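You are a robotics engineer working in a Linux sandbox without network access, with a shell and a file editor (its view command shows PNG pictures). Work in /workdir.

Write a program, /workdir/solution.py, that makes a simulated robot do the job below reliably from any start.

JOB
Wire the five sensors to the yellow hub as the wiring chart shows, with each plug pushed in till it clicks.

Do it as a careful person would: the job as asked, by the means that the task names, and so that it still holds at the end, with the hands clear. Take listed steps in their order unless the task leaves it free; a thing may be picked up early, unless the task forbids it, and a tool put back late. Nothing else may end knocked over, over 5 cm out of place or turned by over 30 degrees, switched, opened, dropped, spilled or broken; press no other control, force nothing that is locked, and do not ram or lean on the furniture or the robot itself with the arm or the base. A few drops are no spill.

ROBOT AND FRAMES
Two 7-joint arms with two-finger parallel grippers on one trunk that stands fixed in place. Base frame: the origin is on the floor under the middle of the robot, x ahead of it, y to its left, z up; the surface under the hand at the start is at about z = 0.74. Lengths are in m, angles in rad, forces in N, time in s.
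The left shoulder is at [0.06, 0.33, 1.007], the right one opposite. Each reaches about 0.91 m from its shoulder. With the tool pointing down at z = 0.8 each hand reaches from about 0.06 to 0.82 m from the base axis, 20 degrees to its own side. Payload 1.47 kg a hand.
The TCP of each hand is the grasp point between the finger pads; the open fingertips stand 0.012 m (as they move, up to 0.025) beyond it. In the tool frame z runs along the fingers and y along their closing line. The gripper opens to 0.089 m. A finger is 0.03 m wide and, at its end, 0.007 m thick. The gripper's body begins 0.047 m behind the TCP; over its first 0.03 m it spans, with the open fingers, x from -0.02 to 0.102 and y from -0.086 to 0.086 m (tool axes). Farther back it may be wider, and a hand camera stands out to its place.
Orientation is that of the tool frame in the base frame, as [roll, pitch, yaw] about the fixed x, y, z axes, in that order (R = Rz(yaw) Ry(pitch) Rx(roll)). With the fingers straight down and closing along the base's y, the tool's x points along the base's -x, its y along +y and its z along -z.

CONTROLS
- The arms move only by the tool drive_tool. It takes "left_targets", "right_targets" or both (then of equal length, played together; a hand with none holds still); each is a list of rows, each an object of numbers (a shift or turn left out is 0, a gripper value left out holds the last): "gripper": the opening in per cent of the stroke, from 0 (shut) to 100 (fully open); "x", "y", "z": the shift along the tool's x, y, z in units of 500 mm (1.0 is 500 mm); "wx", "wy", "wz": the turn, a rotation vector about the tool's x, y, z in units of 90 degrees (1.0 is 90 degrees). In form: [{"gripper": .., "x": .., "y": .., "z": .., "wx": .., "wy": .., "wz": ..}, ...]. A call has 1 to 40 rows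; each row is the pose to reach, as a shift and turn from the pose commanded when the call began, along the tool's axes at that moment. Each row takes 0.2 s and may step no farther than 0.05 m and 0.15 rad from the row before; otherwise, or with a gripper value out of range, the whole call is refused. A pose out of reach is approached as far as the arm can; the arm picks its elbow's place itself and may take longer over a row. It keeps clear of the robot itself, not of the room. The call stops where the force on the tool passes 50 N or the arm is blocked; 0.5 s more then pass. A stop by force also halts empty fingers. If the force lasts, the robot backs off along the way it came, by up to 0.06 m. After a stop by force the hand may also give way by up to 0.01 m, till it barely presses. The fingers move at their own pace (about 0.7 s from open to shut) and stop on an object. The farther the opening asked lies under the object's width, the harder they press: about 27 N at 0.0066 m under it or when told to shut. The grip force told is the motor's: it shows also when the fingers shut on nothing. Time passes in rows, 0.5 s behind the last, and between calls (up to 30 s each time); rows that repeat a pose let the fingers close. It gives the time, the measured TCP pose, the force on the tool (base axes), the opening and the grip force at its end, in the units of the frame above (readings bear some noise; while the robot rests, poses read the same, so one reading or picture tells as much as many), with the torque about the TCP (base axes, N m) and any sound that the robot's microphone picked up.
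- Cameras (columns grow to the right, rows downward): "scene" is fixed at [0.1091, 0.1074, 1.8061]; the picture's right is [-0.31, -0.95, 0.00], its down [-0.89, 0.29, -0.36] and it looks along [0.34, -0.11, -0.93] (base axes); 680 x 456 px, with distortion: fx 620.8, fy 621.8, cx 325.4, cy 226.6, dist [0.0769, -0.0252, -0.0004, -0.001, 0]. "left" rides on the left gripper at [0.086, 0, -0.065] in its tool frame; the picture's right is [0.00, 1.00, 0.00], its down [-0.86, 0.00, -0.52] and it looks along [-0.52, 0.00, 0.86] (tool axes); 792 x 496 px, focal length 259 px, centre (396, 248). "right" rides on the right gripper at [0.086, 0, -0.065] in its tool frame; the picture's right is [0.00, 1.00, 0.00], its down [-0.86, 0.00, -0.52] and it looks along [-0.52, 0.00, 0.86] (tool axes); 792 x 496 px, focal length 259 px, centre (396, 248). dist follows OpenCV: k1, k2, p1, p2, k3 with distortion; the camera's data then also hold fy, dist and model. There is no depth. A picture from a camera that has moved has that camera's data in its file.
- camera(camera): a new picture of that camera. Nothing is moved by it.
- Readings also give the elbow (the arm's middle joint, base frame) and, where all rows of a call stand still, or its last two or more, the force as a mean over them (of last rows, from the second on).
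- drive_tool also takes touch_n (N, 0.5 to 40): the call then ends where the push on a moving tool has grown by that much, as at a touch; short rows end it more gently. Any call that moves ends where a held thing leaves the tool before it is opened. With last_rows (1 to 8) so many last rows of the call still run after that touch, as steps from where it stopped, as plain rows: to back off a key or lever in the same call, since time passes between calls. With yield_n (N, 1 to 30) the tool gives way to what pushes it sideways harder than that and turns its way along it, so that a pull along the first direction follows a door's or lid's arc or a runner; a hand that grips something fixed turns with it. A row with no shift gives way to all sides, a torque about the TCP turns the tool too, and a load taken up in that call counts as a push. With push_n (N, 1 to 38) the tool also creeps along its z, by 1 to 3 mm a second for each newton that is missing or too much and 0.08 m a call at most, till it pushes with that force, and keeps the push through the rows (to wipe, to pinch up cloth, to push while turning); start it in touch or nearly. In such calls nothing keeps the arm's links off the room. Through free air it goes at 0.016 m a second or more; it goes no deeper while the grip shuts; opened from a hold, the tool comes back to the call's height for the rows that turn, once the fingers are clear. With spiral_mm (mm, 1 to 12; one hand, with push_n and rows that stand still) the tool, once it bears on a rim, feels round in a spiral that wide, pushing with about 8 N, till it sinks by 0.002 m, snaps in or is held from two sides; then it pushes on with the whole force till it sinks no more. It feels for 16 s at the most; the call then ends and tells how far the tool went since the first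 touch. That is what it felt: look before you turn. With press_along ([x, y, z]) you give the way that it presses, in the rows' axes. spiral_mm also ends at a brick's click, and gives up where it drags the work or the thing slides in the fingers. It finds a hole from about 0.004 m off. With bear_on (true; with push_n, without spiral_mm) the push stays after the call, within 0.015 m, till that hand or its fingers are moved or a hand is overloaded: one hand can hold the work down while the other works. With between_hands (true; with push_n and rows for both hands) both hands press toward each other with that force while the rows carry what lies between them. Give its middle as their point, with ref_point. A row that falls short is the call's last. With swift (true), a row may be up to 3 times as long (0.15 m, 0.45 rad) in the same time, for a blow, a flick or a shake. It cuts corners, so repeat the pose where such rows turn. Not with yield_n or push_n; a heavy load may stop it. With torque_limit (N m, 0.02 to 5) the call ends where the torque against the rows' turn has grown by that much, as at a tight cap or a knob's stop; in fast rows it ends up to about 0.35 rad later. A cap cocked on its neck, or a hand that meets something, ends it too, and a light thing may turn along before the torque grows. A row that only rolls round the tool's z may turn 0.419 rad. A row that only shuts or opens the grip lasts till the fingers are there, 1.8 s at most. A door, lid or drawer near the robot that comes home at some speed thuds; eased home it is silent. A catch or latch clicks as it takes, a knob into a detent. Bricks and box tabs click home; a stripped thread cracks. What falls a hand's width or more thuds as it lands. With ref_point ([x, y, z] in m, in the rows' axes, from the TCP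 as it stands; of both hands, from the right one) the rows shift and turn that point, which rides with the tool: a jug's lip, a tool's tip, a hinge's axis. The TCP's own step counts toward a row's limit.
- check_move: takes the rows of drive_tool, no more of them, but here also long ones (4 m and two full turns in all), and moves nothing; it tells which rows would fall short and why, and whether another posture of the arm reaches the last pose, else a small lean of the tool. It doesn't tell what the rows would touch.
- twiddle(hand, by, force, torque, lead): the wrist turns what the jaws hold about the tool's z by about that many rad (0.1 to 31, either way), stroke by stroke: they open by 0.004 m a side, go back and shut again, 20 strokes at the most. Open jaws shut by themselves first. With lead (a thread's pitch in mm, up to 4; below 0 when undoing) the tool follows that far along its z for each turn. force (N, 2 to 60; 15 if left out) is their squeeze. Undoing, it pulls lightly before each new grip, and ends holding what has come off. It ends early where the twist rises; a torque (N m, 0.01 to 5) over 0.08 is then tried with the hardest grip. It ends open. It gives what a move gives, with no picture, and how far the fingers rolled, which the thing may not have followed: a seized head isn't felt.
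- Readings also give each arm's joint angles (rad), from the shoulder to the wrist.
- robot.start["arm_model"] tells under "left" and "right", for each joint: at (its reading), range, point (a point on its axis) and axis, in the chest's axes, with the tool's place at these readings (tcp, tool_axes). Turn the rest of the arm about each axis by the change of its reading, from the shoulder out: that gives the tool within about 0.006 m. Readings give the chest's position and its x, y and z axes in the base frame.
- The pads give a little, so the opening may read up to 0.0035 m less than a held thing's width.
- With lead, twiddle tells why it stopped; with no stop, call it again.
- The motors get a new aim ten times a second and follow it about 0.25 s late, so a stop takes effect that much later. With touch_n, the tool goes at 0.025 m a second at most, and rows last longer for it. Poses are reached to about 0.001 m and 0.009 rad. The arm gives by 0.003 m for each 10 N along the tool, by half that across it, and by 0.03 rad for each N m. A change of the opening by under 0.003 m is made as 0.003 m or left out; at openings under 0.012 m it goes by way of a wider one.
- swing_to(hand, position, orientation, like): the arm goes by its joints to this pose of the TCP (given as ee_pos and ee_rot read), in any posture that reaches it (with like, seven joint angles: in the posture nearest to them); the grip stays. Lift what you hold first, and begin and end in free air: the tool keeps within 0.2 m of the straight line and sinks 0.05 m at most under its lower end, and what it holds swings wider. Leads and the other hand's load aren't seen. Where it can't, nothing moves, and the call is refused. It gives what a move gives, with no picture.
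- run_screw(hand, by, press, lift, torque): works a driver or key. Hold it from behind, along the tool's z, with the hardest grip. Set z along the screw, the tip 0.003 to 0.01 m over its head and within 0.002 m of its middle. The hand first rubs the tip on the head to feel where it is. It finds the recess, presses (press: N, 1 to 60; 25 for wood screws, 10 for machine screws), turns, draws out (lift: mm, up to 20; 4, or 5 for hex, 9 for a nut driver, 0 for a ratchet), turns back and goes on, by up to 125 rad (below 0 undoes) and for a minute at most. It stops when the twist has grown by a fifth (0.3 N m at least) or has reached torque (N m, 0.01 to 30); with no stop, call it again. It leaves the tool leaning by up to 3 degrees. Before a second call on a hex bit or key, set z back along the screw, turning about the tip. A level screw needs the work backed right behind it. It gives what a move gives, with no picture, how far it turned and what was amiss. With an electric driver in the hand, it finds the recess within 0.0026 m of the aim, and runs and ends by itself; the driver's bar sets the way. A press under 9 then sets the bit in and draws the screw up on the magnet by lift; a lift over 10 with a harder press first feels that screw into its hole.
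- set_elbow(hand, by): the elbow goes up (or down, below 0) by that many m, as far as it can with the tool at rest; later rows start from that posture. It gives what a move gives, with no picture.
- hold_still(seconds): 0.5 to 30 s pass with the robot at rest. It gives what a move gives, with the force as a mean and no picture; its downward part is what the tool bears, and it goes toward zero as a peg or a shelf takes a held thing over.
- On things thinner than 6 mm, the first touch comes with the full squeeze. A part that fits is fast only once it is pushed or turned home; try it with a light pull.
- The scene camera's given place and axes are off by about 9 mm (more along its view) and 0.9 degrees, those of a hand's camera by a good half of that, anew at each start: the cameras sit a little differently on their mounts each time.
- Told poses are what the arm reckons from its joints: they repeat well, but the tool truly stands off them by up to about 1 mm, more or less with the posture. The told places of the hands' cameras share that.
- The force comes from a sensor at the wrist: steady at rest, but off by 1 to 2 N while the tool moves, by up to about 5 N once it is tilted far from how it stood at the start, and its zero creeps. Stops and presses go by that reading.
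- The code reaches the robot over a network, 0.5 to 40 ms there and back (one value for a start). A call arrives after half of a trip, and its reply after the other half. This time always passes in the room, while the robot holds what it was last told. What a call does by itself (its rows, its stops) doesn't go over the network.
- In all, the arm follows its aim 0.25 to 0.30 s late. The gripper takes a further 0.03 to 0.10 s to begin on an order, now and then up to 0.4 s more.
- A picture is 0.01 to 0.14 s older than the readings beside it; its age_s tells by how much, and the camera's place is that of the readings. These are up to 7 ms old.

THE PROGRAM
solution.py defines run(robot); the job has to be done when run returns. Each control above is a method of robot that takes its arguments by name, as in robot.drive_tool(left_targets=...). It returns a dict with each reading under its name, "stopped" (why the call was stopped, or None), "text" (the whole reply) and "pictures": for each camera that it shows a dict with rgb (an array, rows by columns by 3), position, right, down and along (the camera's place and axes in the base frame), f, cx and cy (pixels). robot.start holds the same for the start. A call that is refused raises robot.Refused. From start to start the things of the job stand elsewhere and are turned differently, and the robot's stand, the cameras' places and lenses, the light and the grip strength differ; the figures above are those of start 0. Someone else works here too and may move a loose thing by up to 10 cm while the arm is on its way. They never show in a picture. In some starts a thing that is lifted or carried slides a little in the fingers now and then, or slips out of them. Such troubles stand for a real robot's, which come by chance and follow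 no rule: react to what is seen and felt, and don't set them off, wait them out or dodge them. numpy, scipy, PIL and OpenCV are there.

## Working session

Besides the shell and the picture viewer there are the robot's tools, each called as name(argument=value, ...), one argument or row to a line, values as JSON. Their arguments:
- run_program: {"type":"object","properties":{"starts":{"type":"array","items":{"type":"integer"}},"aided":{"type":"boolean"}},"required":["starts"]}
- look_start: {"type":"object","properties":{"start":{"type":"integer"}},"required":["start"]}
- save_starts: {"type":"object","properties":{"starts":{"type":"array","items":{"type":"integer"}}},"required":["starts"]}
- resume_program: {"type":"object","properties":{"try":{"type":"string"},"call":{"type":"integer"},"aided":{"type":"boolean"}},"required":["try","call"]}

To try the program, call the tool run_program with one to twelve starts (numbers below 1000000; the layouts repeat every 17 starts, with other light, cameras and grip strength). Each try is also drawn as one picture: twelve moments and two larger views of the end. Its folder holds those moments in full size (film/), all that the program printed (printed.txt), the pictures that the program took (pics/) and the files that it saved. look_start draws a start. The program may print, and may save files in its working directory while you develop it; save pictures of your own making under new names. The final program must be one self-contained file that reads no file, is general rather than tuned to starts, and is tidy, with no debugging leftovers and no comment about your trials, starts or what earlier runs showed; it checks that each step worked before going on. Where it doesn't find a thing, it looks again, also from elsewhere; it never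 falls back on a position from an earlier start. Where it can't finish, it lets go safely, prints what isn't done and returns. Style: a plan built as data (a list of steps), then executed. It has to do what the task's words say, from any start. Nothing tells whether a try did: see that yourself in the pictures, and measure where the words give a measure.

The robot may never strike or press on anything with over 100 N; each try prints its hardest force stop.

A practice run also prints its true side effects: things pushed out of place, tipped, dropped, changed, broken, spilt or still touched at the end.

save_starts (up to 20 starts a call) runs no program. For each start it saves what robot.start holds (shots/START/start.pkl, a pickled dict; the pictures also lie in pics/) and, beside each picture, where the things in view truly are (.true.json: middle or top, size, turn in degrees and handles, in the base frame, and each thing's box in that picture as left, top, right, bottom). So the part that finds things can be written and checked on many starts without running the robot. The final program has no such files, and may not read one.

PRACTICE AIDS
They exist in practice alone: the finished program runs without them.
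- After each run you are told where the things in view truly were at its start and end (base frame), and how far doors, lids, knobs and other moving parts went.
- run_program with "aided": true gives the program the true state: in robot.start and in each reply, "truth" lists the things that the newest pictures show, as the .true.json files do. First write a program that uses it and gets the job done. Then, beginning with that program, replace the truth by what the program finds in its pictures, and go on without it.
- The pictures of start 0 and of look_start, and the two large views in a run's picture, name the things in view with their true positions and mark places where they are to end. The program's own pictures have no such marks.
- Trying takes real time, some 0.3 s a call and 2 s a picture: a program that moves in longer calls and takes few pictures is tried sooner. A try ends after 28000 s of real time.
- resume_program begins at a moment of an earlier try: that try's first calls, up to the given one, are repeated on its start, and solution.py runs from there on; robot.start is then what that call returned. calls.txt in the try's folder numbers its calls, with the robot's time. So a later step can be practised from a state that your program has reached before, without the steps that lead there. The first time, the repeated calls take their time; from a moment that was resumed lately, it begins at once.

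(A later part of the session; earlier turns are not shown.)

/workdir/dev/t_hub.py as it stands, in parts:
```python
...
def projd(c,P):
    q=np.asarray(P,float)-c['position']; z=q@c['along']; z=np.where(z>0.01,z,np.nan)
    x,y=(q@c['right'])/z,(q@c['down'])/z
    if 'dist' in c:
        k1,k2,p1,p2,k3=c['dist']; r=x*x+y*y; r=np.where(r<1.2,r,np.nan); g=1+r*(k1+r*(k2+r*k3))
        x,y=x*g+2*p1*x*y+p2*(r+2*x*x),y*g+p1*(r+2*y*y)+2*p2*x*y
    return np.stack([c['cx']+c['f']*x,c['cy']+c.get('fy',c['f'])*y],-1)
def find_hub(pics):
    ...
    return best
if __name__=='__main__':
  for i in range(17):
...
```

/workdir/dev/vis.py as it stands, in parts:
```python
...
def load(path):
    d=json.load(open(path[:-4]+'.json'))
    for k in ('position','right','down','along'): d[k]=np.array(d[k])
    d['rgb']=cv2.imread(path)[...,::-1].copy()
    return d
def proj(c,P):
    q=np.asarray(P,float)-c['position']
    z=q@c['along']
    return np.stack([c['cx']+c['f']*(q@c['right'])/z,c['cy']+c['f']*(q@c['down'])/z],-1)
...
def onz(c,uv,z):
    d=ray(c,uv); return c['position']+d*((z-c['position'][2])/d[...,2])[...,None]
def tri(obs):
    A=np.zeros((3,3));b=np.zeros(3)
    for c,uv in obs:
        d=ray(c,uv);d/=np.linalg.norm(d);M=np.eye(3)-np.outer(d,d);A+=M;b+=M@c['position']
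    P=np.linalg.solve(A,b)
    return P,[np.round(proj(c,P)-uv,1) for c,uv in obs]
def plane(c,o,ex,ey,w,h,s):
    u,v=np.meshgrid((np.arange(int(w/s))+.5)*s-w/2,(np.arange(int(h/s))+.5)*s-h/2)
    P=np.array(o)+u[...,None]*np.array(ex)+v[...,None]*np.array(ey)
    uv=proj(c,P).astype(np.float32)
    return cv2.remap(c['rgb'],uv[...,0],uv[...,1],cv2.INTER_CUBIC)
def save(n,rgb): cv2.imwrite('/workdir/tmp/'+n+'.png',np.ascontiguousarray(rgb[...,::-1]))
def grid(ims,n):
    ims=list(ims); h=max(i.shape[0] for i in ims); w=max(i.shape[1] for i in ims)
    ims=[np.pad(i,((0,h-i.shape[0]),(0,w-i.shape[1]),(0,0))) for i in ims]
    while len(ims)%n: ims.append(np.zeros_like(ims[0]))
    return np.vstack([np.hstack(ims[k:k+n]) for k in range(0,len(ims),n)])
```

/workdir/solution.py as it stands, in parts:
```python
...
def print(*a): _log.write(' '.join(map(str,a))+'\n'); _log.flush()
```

run_program(
  starts=[0,1,3,4,6,8,9,11,12,15,16],
)

```text
start 0: the program ran to its end; ended at 26 s after 24 calls; force stops 0; side effects: none; picture: runs/009_start0/film.png
truly, at the start (base frame, m): yellow lead middle [0.615, 0.423, 0.743]; yellow plug middle [0.479, 0.429, 0.747], turned -83.0 degrees; yellow plug middle [0.485, 0.383, 0.747], turned -83.0 degrees; orange lead middle [0.499, 0.304, 0.743]; orange plug middle [0.362, 0.31, 0.747], turned -83.0 degrees; orange plug middle [0.368, 0.265, 0.747], turned -83.0 degrees; green lead middle [0.53, 0.172, 0.743]; green plug middle [0.397, 0.203, 0.747], turned -94.0 degrees; green plug middle [0.394, 0.158, 0.747], turned -94.0 degrees; purple lead middle [0.57, -0.336, 0.743]; purple plug middle [0.444, -0.285, 0.747], turned -103.0 degrees; purple plug middle [0.434, -0.329, 0.747], turned -103.0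 degrees; blue lead middle [0.569, -0.47, 0.743]; blue plug middle [0.451, -0.401, 0.747], turned -111.0 degrees; blue plug middle [0.435, -0.444, 0.747], turned -111.0 degrees; wiring chart middle [0.757, -0.09, 0.873], turned -92.0 degrees
truly, at the end (base frame, m): yellow lead middle [0.615, 0.423, 0.743]; yellow plug middle [0.479, 0.429, 0.747], turned -83.0 degrees; yellow plug middle [0.485, 0.383, 0.747], turned -83.0 degrees; orange lead middle [0.499, 0.304, 0.743]; orange plug middle [0.362, 0.31, 0.747], turned -83.0 degrees; orange plug middle [0.368, 0.265, 0.747], turned -83.0 degrees; green lead middle [0.53, 0.172, 0.743]; green plug middle [0.397, 0.203, 0.747], turned -94.0 degrees; green plug middle [0.394, 0.158, 0.747], turned -94.0 degrees; purple lead middle [0.57, -0.336, 0.743]; purple plug middle [0.444, -0.285, 0.747], turned -103.0 degrees; purple plug middle [0.434, -0.329, 0.747], turned -103.0 degrees; blue lead middle [0.569, -0.47, 0.743]; blue plug middle [0.451, -0.401, 0.747], turned -111.0 degrees; blue plug middle [0.435, -0.444, 0.747], turned -111.0 degrees

start 1: the program ran to its end; ended at 26 s after 24 calls; force stops 0; side effects: none; picture: runs/009_start1/film.png
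truly, at the start (base frame, m): yellow lead middle [0.513, 0.473, 0.743]; yellow plug middle [0.378, 0.454, 0.747], turned -72.0 degrees; yellow plug middle [0.392, 0.41, 0.747], turned -72.0 degrees; orange lead middle [0.599, 0.38, 0.743]; orange plug middle [0.462, 0.379, 0.747], turned -80.0 degrees; orange plug middle [0.47, 0.334, 0.747], turned -80.0 degrees; green lead middle [0.611, 0.237, 0.743]; green plug middle [0.481, 0.278, 0.747], turned -98.0 degrees; green plug middle [0.475, 0.233, 0.747], turned -98.0 degrees; purple lead middle [0.656, -0.198, 0.743]; purple plug middle [0.521, -0.218, 0.747], turned -74.0 degrees; purple plug middle [0.536, -0.261, 0.747], turned -71.0 degrees; blue lead middle [0.522, -0.363, 0.743]; blue plug middle [0.39, -0.332, 0.747], turned -94.0 degrees; blue plug middle [0.387, -0.377, 0.747], turned -94.0 degrees
truly, at the end (base frame, m): yellow lead middle [0.513, 0.473, 0.743]; yellow plug middle [0.378, 0.454, 0.747], turned -72.0 degrees; yellow plug middle [0.392, 0.41, 0.747], turned -72.0 degrees; orange lead middle [0.599, 0.38, 0.743]; orange plug middle [0.462, 0.379, 0.747], turned -80.0 degrees; orange plug middle [0.47, 0.334, 0.747], turned -80.0 degrees; green lead middle [0.611, 0.237, 0.743]; green plug middle [0.481, 0.278, 0.747], turned -98.0 degrees; green plug middle [0.475, 0.233, 0.747], turned -98.0 degrees; purple lead middle [0.656, -0.198, 0.743]; purple plug middle [0.521, -0.218, 0.747], turned -74.0 degrees; purple plug middle [0.536, -0.261, 0.747], turned -71.0 degrees; blue lead middle [0.522, -0.363, 0.743]; blue plug middle [0.39, -0.332, 0.747], turned -94.0 degrees; blue plug middle [0.387, -0.377, 0.747], turned -94.0 degrees

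start 3: the program ran to its end; ended at 29 s after 24 calls; force stops 0; side effects: none; picture: runs/009_start3/film.png
truly, at the start (base frame, m): yellow lead middle [0.676, 0.501, 0.743]; yellow plug middle [0.54, 0.486, 0.747], turned -74.0 degrees; yellow plug middle [0.553, 0.442, 0.747], turned -74.0 degrees; orange lead middle [0.62, 0.333, 0.743]; orange plug middle [0.485, 0.351, 0.747], turned -88.0 degrees; orange plug middle [0.487, 0.305, 0.747], turned -88.0 degrees; green lead middle [0.767, 0.312, 0.744]; green plug middle [0.632, 0.329, 0.748], turned -88.0 degrees; green plug middle [0.634, 0.284, 0.747], turned -87.0 degrees; purple lead middle [0.657, -0.215, 0.743]; purple plug middle [0.519, -0.232, 0.747], turned -64.0 degrees; purple plug middle [0.539, -0.272, 0.747], turned -64.0 degrees; blue lead middle [0.641, -0.396, 0.743]; blue plug middle [0.513, -0.352, 0.747], turned -99.0 degrees; blue plug middle [0.505, -0.397, 0.747], turned -99.0 degrees
truly, at the end (base frame, m): yellow lead middle [0.676, 0.501, 0.743]; yellow plug middle [0.54, 0.486, 0.747], turned -74.0 degrees; yellow plug middle [0.553, 0.442, 0.747], turned -74.0 degrees; orange lead middle [0.62, 0.333, 0.743]; orange plug middle [0.485, 0.351, 0.747], turned -88.0 degrees; orange plug middle [0.487, 0.305, 0.747], turned -88.0 degrees; green lead middle [0.767, 0.312, 0.744]; green plug middle [0.632, 0.329, 0.748], turned -88.0 degrees; green plug middle [0.634, 0.284, 0.747], turned -87.0 degrees; purple lead middle [0.657, -0.215, 0.743]; purple plug middle [0.519, -0.232, 0.747], turned -64.0 degrees; purple plug middle [0.539, -0.272, 0.747], turned -64.0 degrees; blue lead middle [0.641, -0.396, 0.743]; blue plug middle [0.513, -0.352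, 0.747], turned -99.0 degrees; blue plug middle [0.505, -0.397, 0.747], turned -99.0 degrees

start 4: the program ran to its end; ended at 24 s after 24 calls; force stops 0; side effects: none; picture: runs/009_start4/film.png
truly, at the start (base frame, m): yellow lead middle [0.556, 0.389, 0.743]; yellow plug middle [0.438, 0.458, 0.747], turned -111.0 degrees; yellow plug middle [0.422, 0.415, 0.747], turned -111.0 degrees; orange lead middle [0.534, 0.325, 0.743]; orange plug middle [0.405, 0.369, 0.747], turned -99.0 degrees; orange plug middle [0.398, 0.324, 0.747], turned -99.0 degrees; green lead middle [0.679, 0.23, 0.743]; green plug middle [0.546, 0.258, 0.747], turned -92.0 degrees; green plug middle [0.545, 0.212, 0.747], turned -92.0 degrees; purple lead middle [0.535, -0.263, 0.743]; purple plug middle [0.411, -0.207, 0.747], turned -105.0 degrees; purple plug middle [0.4, -0.251, 0.747], turned -105.0 degrees; blue lead middle [0.655, -0.287, 0.744]; blue plug middle [0.52, -0.311, 0.747], turned -72.0 degrees; blue plug middle [0.536, -0.352, 0.747], turned -71.0 degrees
truly, at the end (base frame, m): yellow lead middle [0.556, 0.389, 0.743]; yellow plug middle [0.438, 0.458, 0.747], turned -111.0 degrees; yellow plug middle [0.422, 0.415, 0.747], turned -111.0 degrees; orange lead middle [0.534, 0.325, 0.743]; orange plug middle [0.405, 0.369, 0.747], turned -99.0 degrees; orange plug middle [0.398, 0.324, 0.747], turned -99.0 degrees; green lead middle [0.679, 0.23, 0.743]; green plug middle [0.546, 0.258, 0.747], turned -92.0 degrees; green plug middle [0.545, 0.212, 0.747], turned -92.0 degrees; purple lead middle [0.535, -0.263, 0.743]; purple plug middle [0.411, -0.207, 0.747], turned -105.0 degrees; purple plug middle [0.4, -0.251, 0.747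], turned -105.0 degrees; blue lead middle [0.655, -0.287, 0.744]; blue plug middle [0.52, -0.311, 0.747], turned -72.0 degrees; blue plug middle [0.536, -0.352, 0.747], turned -71.0 degrees

start 6: the program ran to its end; ended at 28 s after 24 calls; force stops 0; side effects: none; picture: runs/009_start6/film.png
truly, at the start (base frame, m): yellow lead middle [0.68, 0.479, 0.743]; yellow plug middle [0.545, 0.5, 0.747], turned -89.0 degrees; yellow plug middle [0.546, 0.454, 0.747], turned -89.0 degrees; orange lead middle [0.674, 0.394, 0.743]; orange plug middle [0.538, 0.377, 0.747], turned -73.0 degrees; orange plug middle [0.552, 0.333, 0.747], turned -73.0 degrees; green lead middle [0.637, 0.285, 0.743]; green plug middle [0.502, 0.269, 0.747], turned -74.0 degrees; green plug middle [0.514, 0.226, 0.747], turned -74.0 degrees; purple lead middle [0.725, -0.231, 0.743]; purple plug middle [0.589, -0.245, 0.747], turned -74.0 degrees; purple plug middle [0.602, -0.289, 0.747], turned -74.0 degrees; blue lead middle [0.616, -0.305, 0.743]; blue plug middle [0.479, -0.321, 0.747], turned -52.0 degrees; blue plug middle [0.508, -0.357, 0.747], turned -52.0 degrees
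truly, at the end (base frame, m): yellow lead middle [0.68, 0.479, 0.743]; yellow plug middle [0.545, 0.5, 0.747], turned -89.0 degrees; yellow plug middle [0.546, 0.454, 0.747], turned -89.0 degrees; orange lead middle [0.674, 0.394, 0.743]; orange plug middle [0.538, 0.377, 0.747], turned -73.0 degrees; orange plug middle [0.552, 0.333, 0.747], turned -73.0 degrees; green lead middle [0.637, 0.285, 0.743]; green plug middle [0.502, 0.269, 0.747], turned -74.0 degrees; green plug middle [0.514, 0.226, 0.747], turned -74.0 degrees; purple lead middle [0.725, -0.231, 0.743]; purple plug middle [0.589, -0.245, 0.747], turned -74.0 degrees; purple plug middle [0.602, -0.289, 0.747], turned -74.0 degrees; blue lead middle [0.616, -0.305, 0.743]; blue plug middle [0.479, -0.321, 0.747], turned -52.0 degrees; blue plug middle [0.508, -0.357, 0.747], turned -52.0 degrees

start 8: the program ran to its end; ended at 31 s after 24 calls; force stops 0; side effects: none; picture: runs/009_start8/film.png
truly, at the start (base frame, m): yellow lead middle [0.731, 0.45, 0.744]; yellow plug middle [0.597, 0.429, 0.747], turned -71.0 degrees; yellow plug middle [0.611, 0.386, 0.747], turned -71.0 degrees; orange lead middle [0.672, 0.404, 0.743]; orange plug middle [0.543, 0.362, 0.747], turned -62.0 degrees; orange plug middle [0.564, 0.322, 0.747], turned -62.0 degrees; green lead middle [0.747, 0.25, 0.743]; green plug middle [0.633, 0.283, 0.747], turned -88.0 degrees; green plug middle [0.635, 0.237, 0.747], turned -88.0 degrees; purple lead middle [0.757, -0.209, 0.743]; purple plug middle [0.622, -0.229, 0.747], turned -72.0 degrees; purple plug middle [0.636, -0.272, 0.747], turned -72.0 degrees; blue lead middle [0.696, -0.369, 0.743]; blue plug middle [0.561, -0.357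, 0.747], turned -86.0 degrees; blue plug middle [0.564, -0.402, 0.747], turned -86.0 degrees
truly, at the end (base frame, m): yellow lead middle [0.731, 0.45, 0.744]; yellow plug middle [0.597, 0.429, 0.747], turned -71.0 degrees; yellow plug middle [0.611, 0.386, 0.747], turned -71.0 degrees; orange lead middle [0.672, 0.404, 0.743]; orange plug middle [0.543, 0.362, 0.747], turned -62.0 degrees; orange plug middle [0.564, 0.322, 0.747], turned -62.0 degrees; green lead middle [0.747, 0.25, 0.743]; green plug middle [0.633, 0.283, 0.747], turned -88.0 degrees; green plug middle [0.635, 0.237, 0.747], turned -88.0 degrees; purple lead middle [0.757, -0.209, 0.743]; purple plug middle [0.622, -0.229, 0.747], turned -72.0 degrees; purple plug middle [0.636, -0.272, 0.747], turned -72.0 degrees; blue lead middle [0.696, -0.369, 0.743]; blue plug middle [0.561, -0.357, 0.747], turned -86.0 degrees; blue plug middle [0.564, -0.402, 0.747], turned -86.0 degrees

start 9: the program ran to its end; ended at 28 s after 24 calls; force stops 0; side effects: none; picture: runs/009_start9/film.png
truly, at the start (base frame, m): yellow lead middle [0.571, 0.332, 0.743]; yellow plug middle [0.436, 0.349, 0.747], turned -87.0 degrees; yellow plug middle [0.438, 0.304, 0.747], turned -87.0 degrees; orange lead middle [0.587, 0.236, 0.743]; orange plug middle [0.452, 0.252, 0.747], turned -87.0 degrees; orange plug middle [0.454, 0.207, 0.747], turned -87.0 degrees; green lead middle [0.682, 0.195, 0.745]; green plug middle [0.551, 0.158, 0.747], turned 104.0 degrees; green plug middle [0.578, 0.12, 0.748], turned 131.0 degrees; purple lead middle [0.673, -0.409, 0.745]; purple plug middle [0.55, -0.339, 0.747], turned -112.0 degrees; purple plug middle [0.543, -0.384, 0.747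], turned -111.0 degrees; blue lead middle [0.683, -0.437, 0.745]; blue plug middle [0.547, -0.459, 0.748], turned -71.0 degrees; blue plug middle [0.566, -0.503, 0.747], turned -72.0 degrees
truly, at the end (base frame, m): yellow lead middle [0.571, 0.332, 0.743]; yellow plug middle [0.436, 0.349, 0.747], turned -87.0 degrees; yellow plug middle [0.438, 0.304, 0.747], turned -87.0 degrees; orange lead middle [0.587, 0.236, 0.743]; orange plug middle [0.452, 0.252, 0.747], turned -87.0 degrees; orange plug middle [0.454, 0.207, 0.747], turned -87.0 degrees; green lead middle [0.682, 0.195, 0.745]; green plug middle [0.551, 0.158, 0.747], turned 104.0 degrees; green plug middle [0.578, 0.12, 0.748], turned 131.0 degrees; purple lead middle [0.673, -0.409, 0.745]; purple plug middle [0.55, -0.339, 0.747], turned -112.0 degrees; purple plug middle [0.543, -0.384, 0.747], turned -111.0 degrees; blue lead middle [0.683, -0.437, 0.745]; blue plug middle [0.547, -0.459, 0.748], turned -71.0 degrees; blue plug middle [0.566, -0.503, 0.747], turned -72.0 degrees

start 11: the program ran to its end; ended at 27 s after 24 calls; force stops 0; side effects: none; picture: runs/009_start11/film.png
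truly, at the start (base frame, m): yellow lead middle [0.577, 0.5, 0.743]; yellow plug middle [0.45, 0.449, 0.747], turned -58.0 degrees; yellow plug middle [0.474, 0.41, 0.747], turned -58.0 degrees; orange lead middle [0.467, 0.308, 0.743]; orange plug middle [0.33, 0.311, 0.747], turned -82.0 degrees; orange plug middle [0.337, 0.266, 0.747], turned -82.0 degrees; green lead middle [0.517, 0.159, 0.743]; green plug middle [0.403, 0.209, 0.747], turned -122.0 degrees; green plug middle [0.379, 0.17, 0.747], turned -122.0 degrees; purple lead middle [0.569, -0.279, 0.743]; purple plug middle [0.436, -0.305, 0.747], turned -69.0 degrees; purple plug middle [0.452, -0.348, 0.747], turned -69.0 degrees; blue lead middle [0.495, -0.391, 0.743]; blue plug middle [0.364, -0.426, 0.747], turned -66.0 degrees; blue plug middle [0.382, -0.467, 0.747], turned -66.0 degrees
truly, at the end (base frame, m): yellow lead middle [0.577, 0.5, 0.743]; yellow plug middle [0.45, 0.449, 0.747], turned -58.0 degrees; yellow plug middle [0.474, 0.41, 0.747], turned -58.0 degrees; orange lead middle [0.467, 0.308, 0.743]; orange plug middle [0.33, 0.311, 0.747], turned -82.0 degrees; orange plug middle [0.337, 0.266, 0.747], turned -82.0 degrees; green lead middle [0.517, 0.159, 0.743]; green plug middle [0.403, 0.209, 0.747], turned -122.0 degrees; green plug middle [0.379, 0.17, 0.747], turned -122.0 degrees; purple lead middle [0.569, -0.279, 0.743]; purple plug middle [0.436, -0.305, 0.747], turned -69.0 degrees; purple plug middle [0.452, -0.348, 0.747], turned -69.0 degrees; blue lead middle [0.495, -0.391, 0.743]; blue plug middle [0.364, -0.426, 0.747], turned -66.0 degrees; blue plug middle [0.382, -0.467, 0.747], turned -66.0 degrees

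start 12: the program ran to its end; ended at 30 s after 24 calls; force stops 0; side effects: none; picture: runs/009_start12/film.png
truly, at the start (base frame, m): yellow lead middle [0.688, 0.287, 0.744]; yellow plug middle [0.581, 0.373, 0.747], turned -120.0 degrees; yellow plug middle [0.561, 0.335, 0.747], turned -117.0 degrees; orange lead middle [0.67, 0.244, 0.744]; orange plug middle [0.528, 0.264, 0.747], turned -94.0 degrees; orange plug middle [0.545, 0.215, 0.747], turned -91.0 degrees; green lead middle [0.611, 0.132, 0.743]; green plug middle [0.477, 0.159, 0.747], turned -91.0 degrees; green plug middle [0.476, 0.113, 0.747], turned -91.0 degrees; purple lead middle [0.702, -0.319, 0.743]; purple plug middle [0.567, -0.339, 0.747], turned -72.0 degrees; purple plug middle [0.581, -0.382, 0.748], turned -71.0 degrees; blue lead middle [0.632, -0.391, 0.743]; blue plug middle [0.501, -0.357, 0.747], turned -95.0 degrees; blue plug middle [0.497, -0.403, 0.747], turned -95.0 degrees
truly, at the end (base frame, m): yellow lead middle [0.688, 0.287, 0.744]; yellow plug middle [0.581, 0.373, 0.747], turned -120.0 degrees; yellow plug middle [0.561, 0.335, 0.747], turned -117.0 degrees; orange lead middle [0.67, 0.244, 0.744]; orange plug middle [0.528, 0.264, 0.747], turned -94.0 degrees; orange plug middle [0.545, 0.215, 0.747], turned -91.0 degrees; green lead middle [0.611, 0.132, 0.743]; green plug middle [0.477, 0.159, 0.747], turned -91.0 degrees; green plug middle [0.476, 0.113, 0.747], turned -91.0 degrees; purple lead middle [0.702, -0.319, 0.743]; purple plug middle [0.567, -0.339, 0.747], turned -72.0 degrees; purple plug middle [0.581, -0.382, 0.748], turned -71.0 degrees; blue lead middle [0.632, -0.391, 0.743]; blue plug middle [0.501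, -0.357, 0.747], turned -95.0 degrees; blue plug middle [0.497, -0.403, 0.747], turned -95.0 degrees

start 15: the program ran to its end; ended at 29 s after 24 calls; force stops 0; side effects: none; picture: runs/009_start15/film.png
truly, at the start (base frame, m): yellow lead middle [0.681, 0.396, 0.743]; yellow plug middle [0.546, 0.377, 0.747], turned -72.0 degrees; yellow plug middle [0.56, 0.334, 0.747], turned -72.0 degrees; orange lead middle [0.725, 0.18, 0.743]; orange plug middle [0.606, 0.246, 0.747], turned -109.0 degrees; orange plug middle [0.591, 0.203, 0.747], turned -109.0 degrees; green lead middle [0.615, 0.211, 0.749]; green plug middle [0.482, 0.186, 0.747], turned -67.0 degrees; green plug middle [0.499, 0.144, 0.747], turned -67.0 degrees; purple lead middle [0.699, -0.446, 0.746]; purple plug middle [0.603, -0.349, 0.747], turned -127.0 degrees; purple plug middle [0.58, -0.383, 0.747], turned -121.0 degrees; blue lead middle [0.702, -0.47, 0.744]; blue plug middle [0.566, -0.438, 0.747], turned -99.0 degrees; blue plug middle [0.571, -0.482, 0.747], turned -99.0 degrees
truly, at the end (base frame, m): yellow lead middle [0.681, 0.396, 0.743]; yellow plug middle [0.546, 0.377, 0.747], turned -72.0 degrees; yellow plug middle [0.56, 0.334, 0.747], turned -72.0 degrees; orange lead middle [0.725, 0.18, 0.743]; orange plug middle [0.606, 0.246, 0.747], turned -109.0 degrees; orange plug middle [0.591, 0.203, 0.747], turned -109.0 degrees; green lead middle [0.615, 0.211, 0.749]; green plug middle [0.482, 0.186, 0.747], turned -67.0 degrees; green plug middle [0.499, 0.144, 0.747], turned -67.0 degrees; purple lead middle [0.699, -0.446, 0.746]; purple plug middle [0.603, -0.349, 0.747], turned -127.0 degrees; purple plug middle [0.58,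 -0.383, 0.747], turned -121.0 degrees; blue lead middle [0.702, -0.47, 0.744]; blue plug middle [0.566, -0.438, 0.747], turned -99.0 degrees; blue plug middle [0.571, -0.482, 0.747], turned -99.0 degrees

start 16: the program ran to its end; ended at 26 s after 24 calls; force stops 0; side effects: none; picture: runs/009_start16/film.png
truly, at the start (base frame, m): yellow lead middle [0.573, 0.293, 0.743]; yellow plug middle [0.451, 0.353, 0.747], turned -107.0 degrees; yellow plug middle [0.438, 0.31, 0.747], turned -107.0 degrees; orange lead middle [0.65, 0.218, 0.743]; orange plug middle [0.517, 0.248, 0.747], turned -93.0 degrees; orange plug middle [0.514, 0.203, 0.747], turned -93.0 degrees; green lead middle [0.576, 0.148, 0.743]; green plug middle [0.447, 0.193, 0.747], turned -100.0 degrees; green plug middle [0.44, 0.149, 0.747], turned -100.0 degrees; purple lead middle [0.606, -0.299, 0.747]; purple plug middle [0.47, -0.328, 0.747], turned -56.0 degrees; purple plug middle [0.495, -0.366, 0.747], turned -56.0 degrees; blue lead middle [0.545, -0.401, 0.743]; blue plug middle [0.408, -0.4, 0.747], turned -81.0 degrees; blue plug middle [0.416, -0.445, 0.747], turned -81.0 degrees; wiring chart middle [0.781, -0.064, 0.873], turned -98.0 degrees
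truly, at the end (base frame, m): yellow lead middle [0.573, 0.293, 0.743]; yellow plug middle [0.451, 0.353, 0.747], turned -107.0 degrees; yellow plug middle [0.438, 0.31, 0.747], turned -107.0 degrees; orange lead middle [0.65, 0.218, 0.743]; orange plug middle [0.517, 0.248, 0.747], turned -93.0 degrees; orange plug middle [0.514, 0.203, 0.747], turned -93.0 degrees; green lead middle [0.576, 0.148, 0.743]; green plug middle [0.447, 0.193, 0.747], turned -100.0 degrees; green plug middle [0.44, 0.149, 0.747], turned -100.0 degrees; purple lead middle [0.606, -0.299, 0.747]; purple plug middle [0.47, -0.328, 0.747], turned -56.0 degrees; purple plug middle [0.495, -0.366, 0.747], turned -56.0 degrees; blue lead middle [0.545, -0.401, 0.743]; blue plug middle [0.408, -0.4, 0.747], turned -81.0 degrees; blue plug middle [0.416, -0.445, 0.747], turned -81.0 degrees
```

```bash
cd /workdir/dev; python3 -c "
from vis import *
f=sorted(glob.glob('../runs/008_start10/pics/*.png'))[3:]
print([x[-14:] for x in f])
ims=[load(x)['rgb'] for x in f]
ims=[cv2.resize(ims[k],None,fx=.66,fy=.66,interpolation=cv2.INTER_AREA) for k in (0,1,3,4,5,6)]
save('a',grid(ims,3))"
```

```text
['s/002_left.png', '/004_right.png', '/005_scene.png', 's/007_left.png', 's/010_left.png', 's/012_left.png', 's/015_left.png', '/019_right.png', '/021_right.png', '/023_right.png', '/026_right.png']
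```

View /workdir/tmp/a.png

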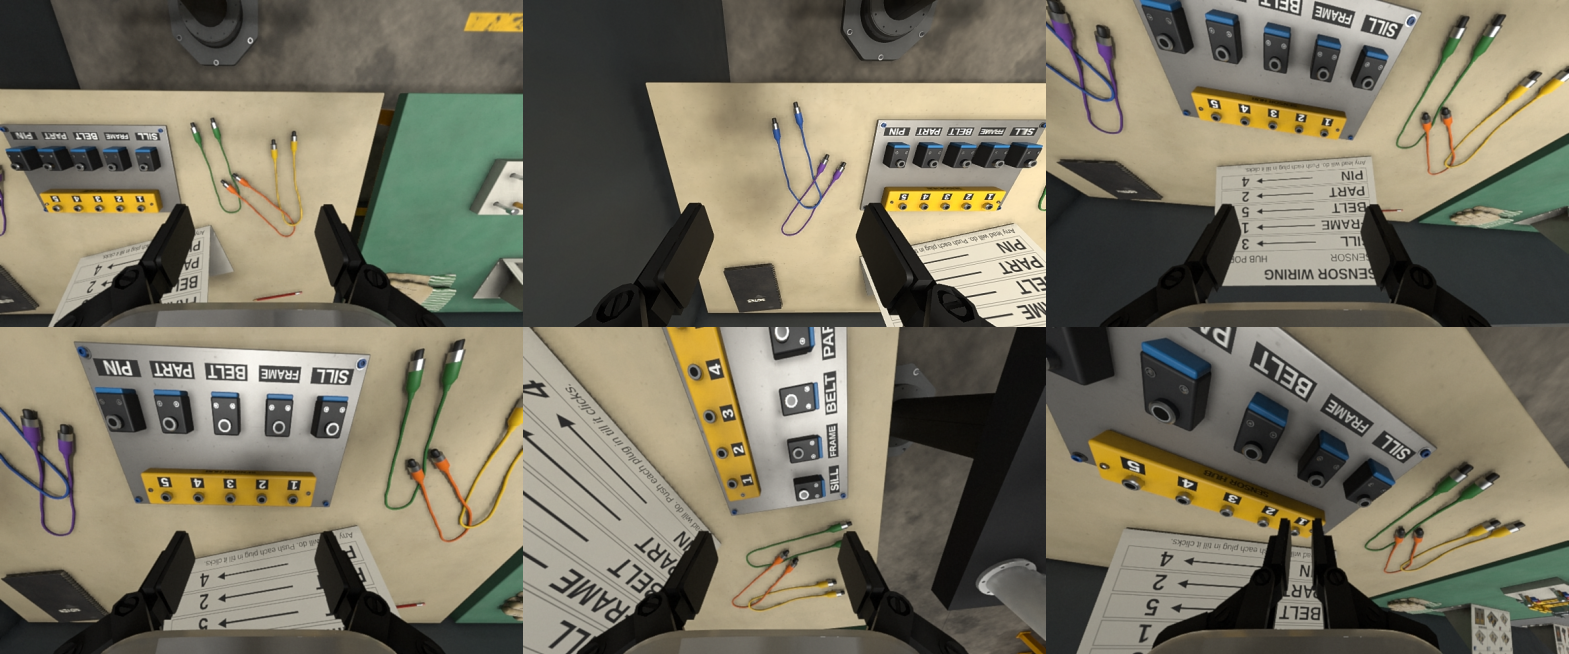

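```bash
cd /workdir/dev; python3 -c "
from vis import *
c=load('../runs/003_start0/pics/014_left.png'); c2=load('../runs/003_start0/pics/012_left.png'); c3=load('../runs/003_start0/pics/019_left.png')
def rel(P): return np.round((P-[0.5465,-0.0505,0])*1000,1)
for n,uv in dict(PIN1=(147,100),PIN2=(229,128),BELT1=(355,101),BELT2=(436,129),SILL1=(562,102),SILL2=(643,130),PART1=(251,101),pl1=(121,77),pl2=(669,81),pl3=(127,421),pl4=(664,422)).items(): print(n,rel(onz(c,uv,0.7485)))
print(tri([(c,(379,338)),(c2,(1175-792,823-496)),(c3,(385,874-496))]))
for n,uv in dict(d3a=(379,338),d3b=(412,369),d4a=(290,338),d4b=(323,369),h1=(161,328),h2=(629,329),h3=(162,421),h4=(628,422)).items(): print(n,rel(onz(c,uv,0.775)))
print(tri([(c,(367,141)),(c3,(364,743-496))]))
for n,uv in dict(s1=(367,141),s2=(426,226),b1=(367,132),b2=(424,141)).items(): print(n,rel(onz(c,uv,0.781)))
a=plane(c2,[0.465,-0.05,0.7485],[0,-1,0],[-1,0,0],0.42,0.28,0.0005)
b=plane(c,[0.50,-0.05,0.775],[0,-1,0],[-1,0,0],0.30,0.28,0.0005)
save('a',np.hstack([a,b]))
"
```

```text
PIN1 [-184.8 -168.7  748.5]
PIN2 [-166.2 -113.2  748.5]
BELT1 [-184.8  -27.7  748.5]
BELT2 [-166.2   27.3  748.5]
SILL1 [-184.8  112.3  748.5]
SILL2 [-166.3  167.5  748.5]
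PART1 [-184.4  -98.2  748.5]
pl1 [-200.1 -186.2  748.5]
pl2 [-199.2  184.3  748.5]
pl3 [  35.3 -184.8  748.5]
pl4 [ 33.6 186.2 748.5]
(array([ 0.5129233 , -0.05922202,  0.77618575]), [array([0.4, 0. ]), array([ 0.9, -0. ]), array([-1.4,  0. ])])
d3a [-33.2  -9.  775. ]
d3b [-15.   10.4 775. ]
d4a [-32.9 -61.  775. ]
d4b [-14.7 -41.7 775. ]
h1 [ -38.3 -136.5  775. ]
h2 [-39.3 136.8 775. ]
h3 [  16.7 -136.4  775. ]
h4 [ 15.5 137.4 775. ]
(array([ 0.40060815, -0.06611147,  0.77902218]), [array([0.7, 0.1]), array([-0.8,  0. ])])
s1 [-145.1  -15.8  781. ]
s2 [-98.3  17.3 781. ]
b1 [-150.1  -15.8  781. ]
b2 [-145.3   15.8  781. ]
```

View /workdir/tmp/a.png

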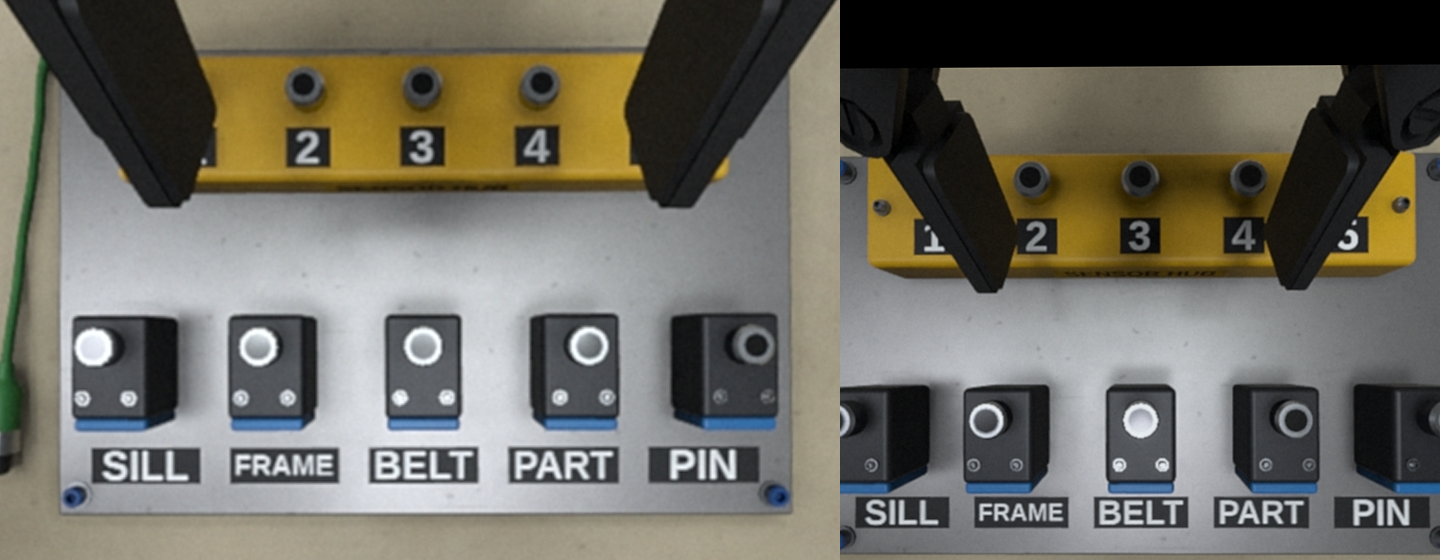

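```bash
cd /workdir
cd dev; cat > t_cal.py <<'EOF'
from vis import *
from t_hub import find_hub
from scipy.spatial.transform import Rotation as Rot
from scipy.optimize import least_squares
from scipy.ndimage import gaussian_filter1d
def rv(v): return Rot.from_rotvec(v).as_matrix()
NX,NZ,NP,DX,DZ,DP=-0.1755,0.7485,0.070,-0.024,0.776,0.052
def labels(m=(NX,NZ,NP,DX,DZ,DP)):
    k=np.arange(2,-3,-1.)
    return np.vstack([np.column_stack([np.full(5,m[0]),k*m[2],np.full(5,m[1])]),np.column_stack([np.full(5,m[3]),k*m[5],np.full(5,m[4])])])
HALF=[(0.0093,0.0275)]*5+[(0.009,0.0097)]*5
def fix(c,e):
    A=np.column_stack([c['right'],c['down'],c['along']]); B=A@rv(e[3:])
    return dict(c,position=c['position']+A@e[:3],right=B[:,0],down=B[:,1],along=B[:,2])
def world(b,P): return P@rv([0,0,b[2]]).T+[b[0],b[1],0]
def patch(c,o,b,hx,hy,s):
    R=rv([0,0,b[2]]); u,v=np.meshgrid(np.arange(-round(hx/s),round(hx/s)+1)*s,np.arange(-round(hy/s),round(hy/s)+1)*s,indexing='ij')
    uv=proj(c,o+u[...,None]*R[:,0]+v[...,None]*R[:,1]).astype(np.float32)
    return cv2.remap(c['rgb'][...,0].astype(np.float32),uv[...,0],uv[...,1],cv2.INTER_CUBIC),uv
def clear(uv):
    u,v=uv[...,0],uv[...,1]
    return (u>2)&(u<789)&(v>2)&(v<275)
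def coarse(c,b):
    s=0.001; tot=0
    for o,(hx,hy) in zip(world(b,labels()),HALF):
        g,uv=patch(c,o,b,hx+0.035,hy+0.035,s); g=np.log(np.maximum(g,0)+10)
        n,m=round(hx/s),round(hy/s); u,v=np.abs(np.mgrid[-n-4:n+5,-m-4:m+5]); d=np.maximum(u-n,v-m)
        T=((d>0)&(d<4))/((d>0)&(d<4)).sum()-((d<0)&(d>-3))/((d<0)&(d>-3)).sum()
        r=cv2.matchTemplate(cv2.morphologyEx(g,cv2.MORPH_OPEN,np.ones((5,5))),T.astype(np.float32),cv2.TM_CCORR)
        ok=cv2.erode(clear(uv).astype(np.uint8),np.ones(T.shape,np.uint8))[n+4:-n-4,m+4:-m-4]
        tot=tot+np.clip(r,0,0.8)*ok
    k=np.array(np.unravel_index(tot.argmax(),tot.shape))
    return rv([0,0,b[2]])[:,:2]@((k-(np.array(tot.shape)-1)/2)*s)
def edges(prof,half,s,reach):
    d=gaussian_filter1d(prof,0.0005/s,order=1); x=(np.arange(len(d))-(len(d)-1)/2)*s; out=[]
    for sg in (-1,1):
        w=np.where(np.abs(x-sg*half)<reach,sg*d,-9e9); k=w.argmax()
        if min(w[k-1],w[k+1])<-1e9 or w[k]<=0: return None
        out.append(x[k]+s*0.5*(w[k-1]-w[k+1])/(w[k-1]-2*w[k]+w[k+1]))
    return out
def observe(c,b,shift,reach):
    s=0.00025; obs=[]; R=rv([0,0,b[2]])
    for i,(o,(hx,hy)) in enumerate(zip(world(b,labels())+shift,HALF)):
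        g,uv=patch(c,o,b,hx+reach+0.002,hy+reach+0.002,s)
        m=int((reach+0.004)/s)
        if not clear(uv[m-12:-m+12,m-12:-m+12]).all(): continue
        ex=edges(np.percentile(g[:,m:-m],15,axis=1),hx,s,reach); ey=edges(np.percentile(g[m:-m],30,axis=0),hy,s,reach)
        if ex is None or ey is None or abs(ex[1]-ex[0]-2*hx)>0.003 or abs(ey[1]-ey[0]-2*hy)>0.004: continue
        obs.append((i,proj(c,o+R[:,0]*np.mean(ex)+R[:,1]*np.mean(ey)),ex[1]-ex[0],ey[1]-ey[0]))
    return obs
def resid(x,views,obs,m=None):
    b=x[:3]; L=world(b,labels(m) if m is not None else labels()); r=[x[3:15]/np.tile([.005]*3+[.01]*3,2),x[15:]/0.0004]
    for k,((h,c),o) in enumerate(zip(views,obs)):
        if not o: continue
        cc=fix(c,x[3+6*h:9+6*h]); idx=[t[0] for t in o]
        r.append(((proj(cc,L[idx]+x[15+3*k:18+3*k])-[t[1] for t in o])/0.2).ravel())
    return np.concatenate(r)
def calibrate(views,b):
    x=np.zeros(15+3*len(views)); x[:3]=b
    for it,reach in enumerate((0.005,0.003,0.002)):
        obs=[]
        for h,c in views:
            cc=fix(c,x[3+6*h:9+6*h])
            obs.append(observe(cc,x[:3],coarse(cc,x[:3]) if it<2 else 0,reach))
        x=least_squares(resid,x,args=(views,obs),loss='soft_l1',x_scale=0.001).x
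    return x,obs
def runs():
    return {int(p.split('start')[1]):p for p in glob.glob('../runs/00[89]_start*')}
if __name__=='__main__':
  out={}
  for i,p in sorted(runs().items()):
    f=sorted(glob.glob(p+'/pics/*.png')); pics=[load(x) for x in f]
    _,x,y,a=find_hub(pics[:6])
    views=[(int('right' in n),c) for n,c in zip(f[6:],pics[6:])]
    x,obs=calibrate(views,[x+0.012,y,a])
    r=resid(x,views,obs)[len(x)-3:]*0.2
    print(i,np.round(x[:3],4),np.round(x[3:15]*1e3,1),[len(o) for o in obs],'rms',r.std().round(2),'pose',(x[15:].std()*1e3).round(2))
    out[i]=(x,[(h,{k:v for k,v in c.items() if k!='rgb'}) for h,c in views],obs)
  pickle.dump(out,open('cal.pkl','wb'))
EOF
python3 - <<'EOF'
import numpy as np,sys
np.set_printoptions(linewidth=200,suppress=True)
exec(open('t_cal.py').read())
EOF
```

```text
Traceback (most recent call last):
  File "<stdin>", line 3, in <module>
  File "<string>", line 75, in <module>
  File "<string>", line 64, in calibrate
  File "<string>", line 31, in coarse
ValueError: operands could not be broadcast together with shapes (63,61) (63,63) 
```

```bash
cd /workdir/dev; sed -i 's/g,uv=patch(c,o,b,hx+0.035,hy+0.035,s); g=np.log/g,uv=patch(c,o,b,round(hx,3)+0.035,round(hy+1e-6,3)+0.035,s); g=np.log/; s/n,m=round(hx\/s),round(hy\/s); u,v/n,m=round(hx\/s),round(hy\/s+1e-3); u,v/' t_cal.py; sed -i '1a np.set_printoptions(linewidth=200,suppress=True)' t_cal.py; time python3 t_cal.py
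```

```text
0 [ 0.5459 -0.0497  0.0003] [ 4.9  6.1 -4.2 -4.8 -3.6 -2.3 -4.4  2.1 -6.4 -6.8  9.3  7.2] [4, 0, 7, 0, 4, 0, 7, 0] rms 0.18 pose 0.12
1 [ 0.5989  0.0018 -0.0054] [ -1.2  -6.8   3.6 -38.9   2.2   2.1  -2.5  -4.8  -8.7 -30.6   8.   -0.6] [3, 1, 2, 0, 5, 4, 1, 0] rms 0.16 pose 0.42
2 [ 0.5978 -0.1492 -0.0074] [ -2.3   0.6  -1.6 -12.2  -6.9   1.7   6.8   3.1  -2.9  -3.9   4.6   2.3] [1, 10, 2, 0, 0, 2, 3, 0] rms 0.22 pose 0.36
3 [0.6981 0.0027 0.0093] [  0.9  -3.5  -2.8  -9.   -4.3 -14.7   1.9   3.7  -1.4  -8.8   8.3   3.2] [3, 1, 1, 0, 0, 5, 6, 1] rms 0.18 pose 0.42
4 [ 0.5985  0.0033 -0.0003] [ -1.6  -4.8  -8.1 -30.1  -0.3  16.8   2.4  -1.1 -19.   -0.9  -0.5   7.9] [2, 1, 2, 0, 0, 1, 2, 0] rms 0.25 pose 0.23
5 [ 0.5994 -0.0488  0.0009] [  5.7   5.3  -2.5  -0.9   1.2  -0.   -5.1   7.1   2.1  -3.2   1.4 -17.2] [5, 8, 0, 1, 5, 9, 7, 1] rms 0.27 pose 0.75
6 [0.6972 0.0035 0.0233] [  1.7  -1.6   1.2   4.1 -18.7  -5.2  -6.3   2.1 -11.9  -5.4  20.4  -8.3] [1, 1, 3, 0, 4, 2, 7, 0] rms 0.29 pose 0.25
7 [0.5992 0.0003 0.0013] [  2.1   3.   -6.6  -9.1   2.7   2.   -5.3  -7.3  -6.3 -31.7  -1.2  -6.7] [2, 6, 0, 1, 5, 4, 1, 0] rms 0.12 pose 0.4
8 [0.6936 0.004  0.0363] [ -1.    1.4   3.2  -0.8   0.8 -12.  -24.7  -7.5  -3.5 -10.5  74.1   9.9] [0, 2, 2, 0, 2, 1, 2, 0] rms 0.39 pose 0.65
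9 [ 0.6482 -0.0975 -0.0129] [ 7.7  2.4 -0.1 -2.7  6.   1.9 -2.6  0.7 -6.1  5.9  4.4  1.8] [1, 0, 0, 0, 0, 4, 6, 1] rms 0.14 pose 0.47
10 [ 0.6456 -0.1473  0.0186] [  3.2   2.2 -25.    0.2  -3.   46.4  -4.5   2.   -1.3 -11.1  19.1  -8.6] [0, 1, 1, 0, 0, 2, 7, 1] rms 0.24 pose 0.25
11 [ 0.5464 -0.0489  0.0042] [  1.9   4.6  -4.   -8.9 -12.6  -5.7  -7.1   0.8  -6.2  -8.5  -1.3  -1.9] [2, 0, 7, 1, 4, 0, 7, 0] rms 0.18 pose 0.25
12 [ 0.6956 -0.1129 -0.1168] [ -5.3  -2.9  -0.7  29.2 -38.2   1.9  -5.5  12.9   8.2  -7.6  -3.3  -2.1] [1, 1, 2, 0, 0, 0, 2, 0] rms 0.03 pose 0.06
13 [ 0.5973 -0.1011  0.0055] [-15.2   8.9   3.1   9.8  22.8   5.2  -1.    1.4 -15.7  -4.4  -0.9  10.6] [3, 3, 1, 1, 1, 9, 0, 1] rms 0.4 pose 0.27
14 [ 0.759  -0.1334  0.0084] [-34.5   7.8  -7.2  -5.1   1.2 -17.7  13.9   1.4   2.2 -37.6   0.2  66. ] [4, 0, 4, 0, 1, 0, 1, 1] rms 0.07 pose 0.17
15 [ 0.7042 -0.0919  0.0062] [ 4.7  6.1 -1.  -3.   3.2  2.3 -0.7  7.6  0.3 30.8 39.5  4. ] [0, 0, 0, 1, 0, 0, 4, 0] rms 0.05 pose 0.01
16 [ 0.5981 -0.1009  0.0023] [ 10.5  11.9  -0.8  11.4 -28.9   1.9  -2.    4.7  -3.6 -15.7  17.2  14. ] [0, 5, 3, 1, 3, 0, 3, 2] rms 0.39 pose 0.3
real	0m26.289s
user	0m25.937s
sys	0m0.137s
```

```bash
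cd /workdir/dev; python3 -c "
from t_cal import *
p=runs()[4]; f=sorted(glob.glob(p+'/pics/*.png')); pics=[load(x) for x in f]
_,x,y,a=find_hub(pics[:6]); b=np.array([x+0.012,y,a]); print(b)
ims=[]
for c in pics[6:9]:
    sh=coarse(c,b); print(sh,[(o[0],round(o[2],4),round(o[3],4)) for o in observe(c,b,sh,0.005)])
    im=c['rgb'].copy()
    for uv in proj(c,world(b,labels())+sh): cv2.circle(im,tuple(np.round(uv).astype(int)),2,(255,0,0),-1)
    ims.append(im[:330,130:660])
save('a',grid(ims,3))
"
```

```text
[0.592      0.02       0.03490659]
[ 0.00352166 -0.01488616  0.        ] [(5, np.float64(0.0179), np.float64(0.019)), (6, np.float64(0.0179), np.float64(0.0191)), (7, np.float64(0.0173), np.float64(0.0187))]
[ 0.01144699 -0.01260819  0.        ] [(0, np.float64(0.018), np.float64(0.0532)), (1, np.float64(0.018), np.float64(0.0528)), (3, np.float64(0.0176), np.float64(0.0579)), (4, np.float64(0.0174), np.float64(0.0534))]
[ 0.00552045 -0.01481636  0.        ] [(0, np.float64(0.0182), np.float64(0.0527)), (1, np.float64(0.018), np.float64(0.0529)), (8, np.float64(0.0204), np.float64(0.0189))]
```

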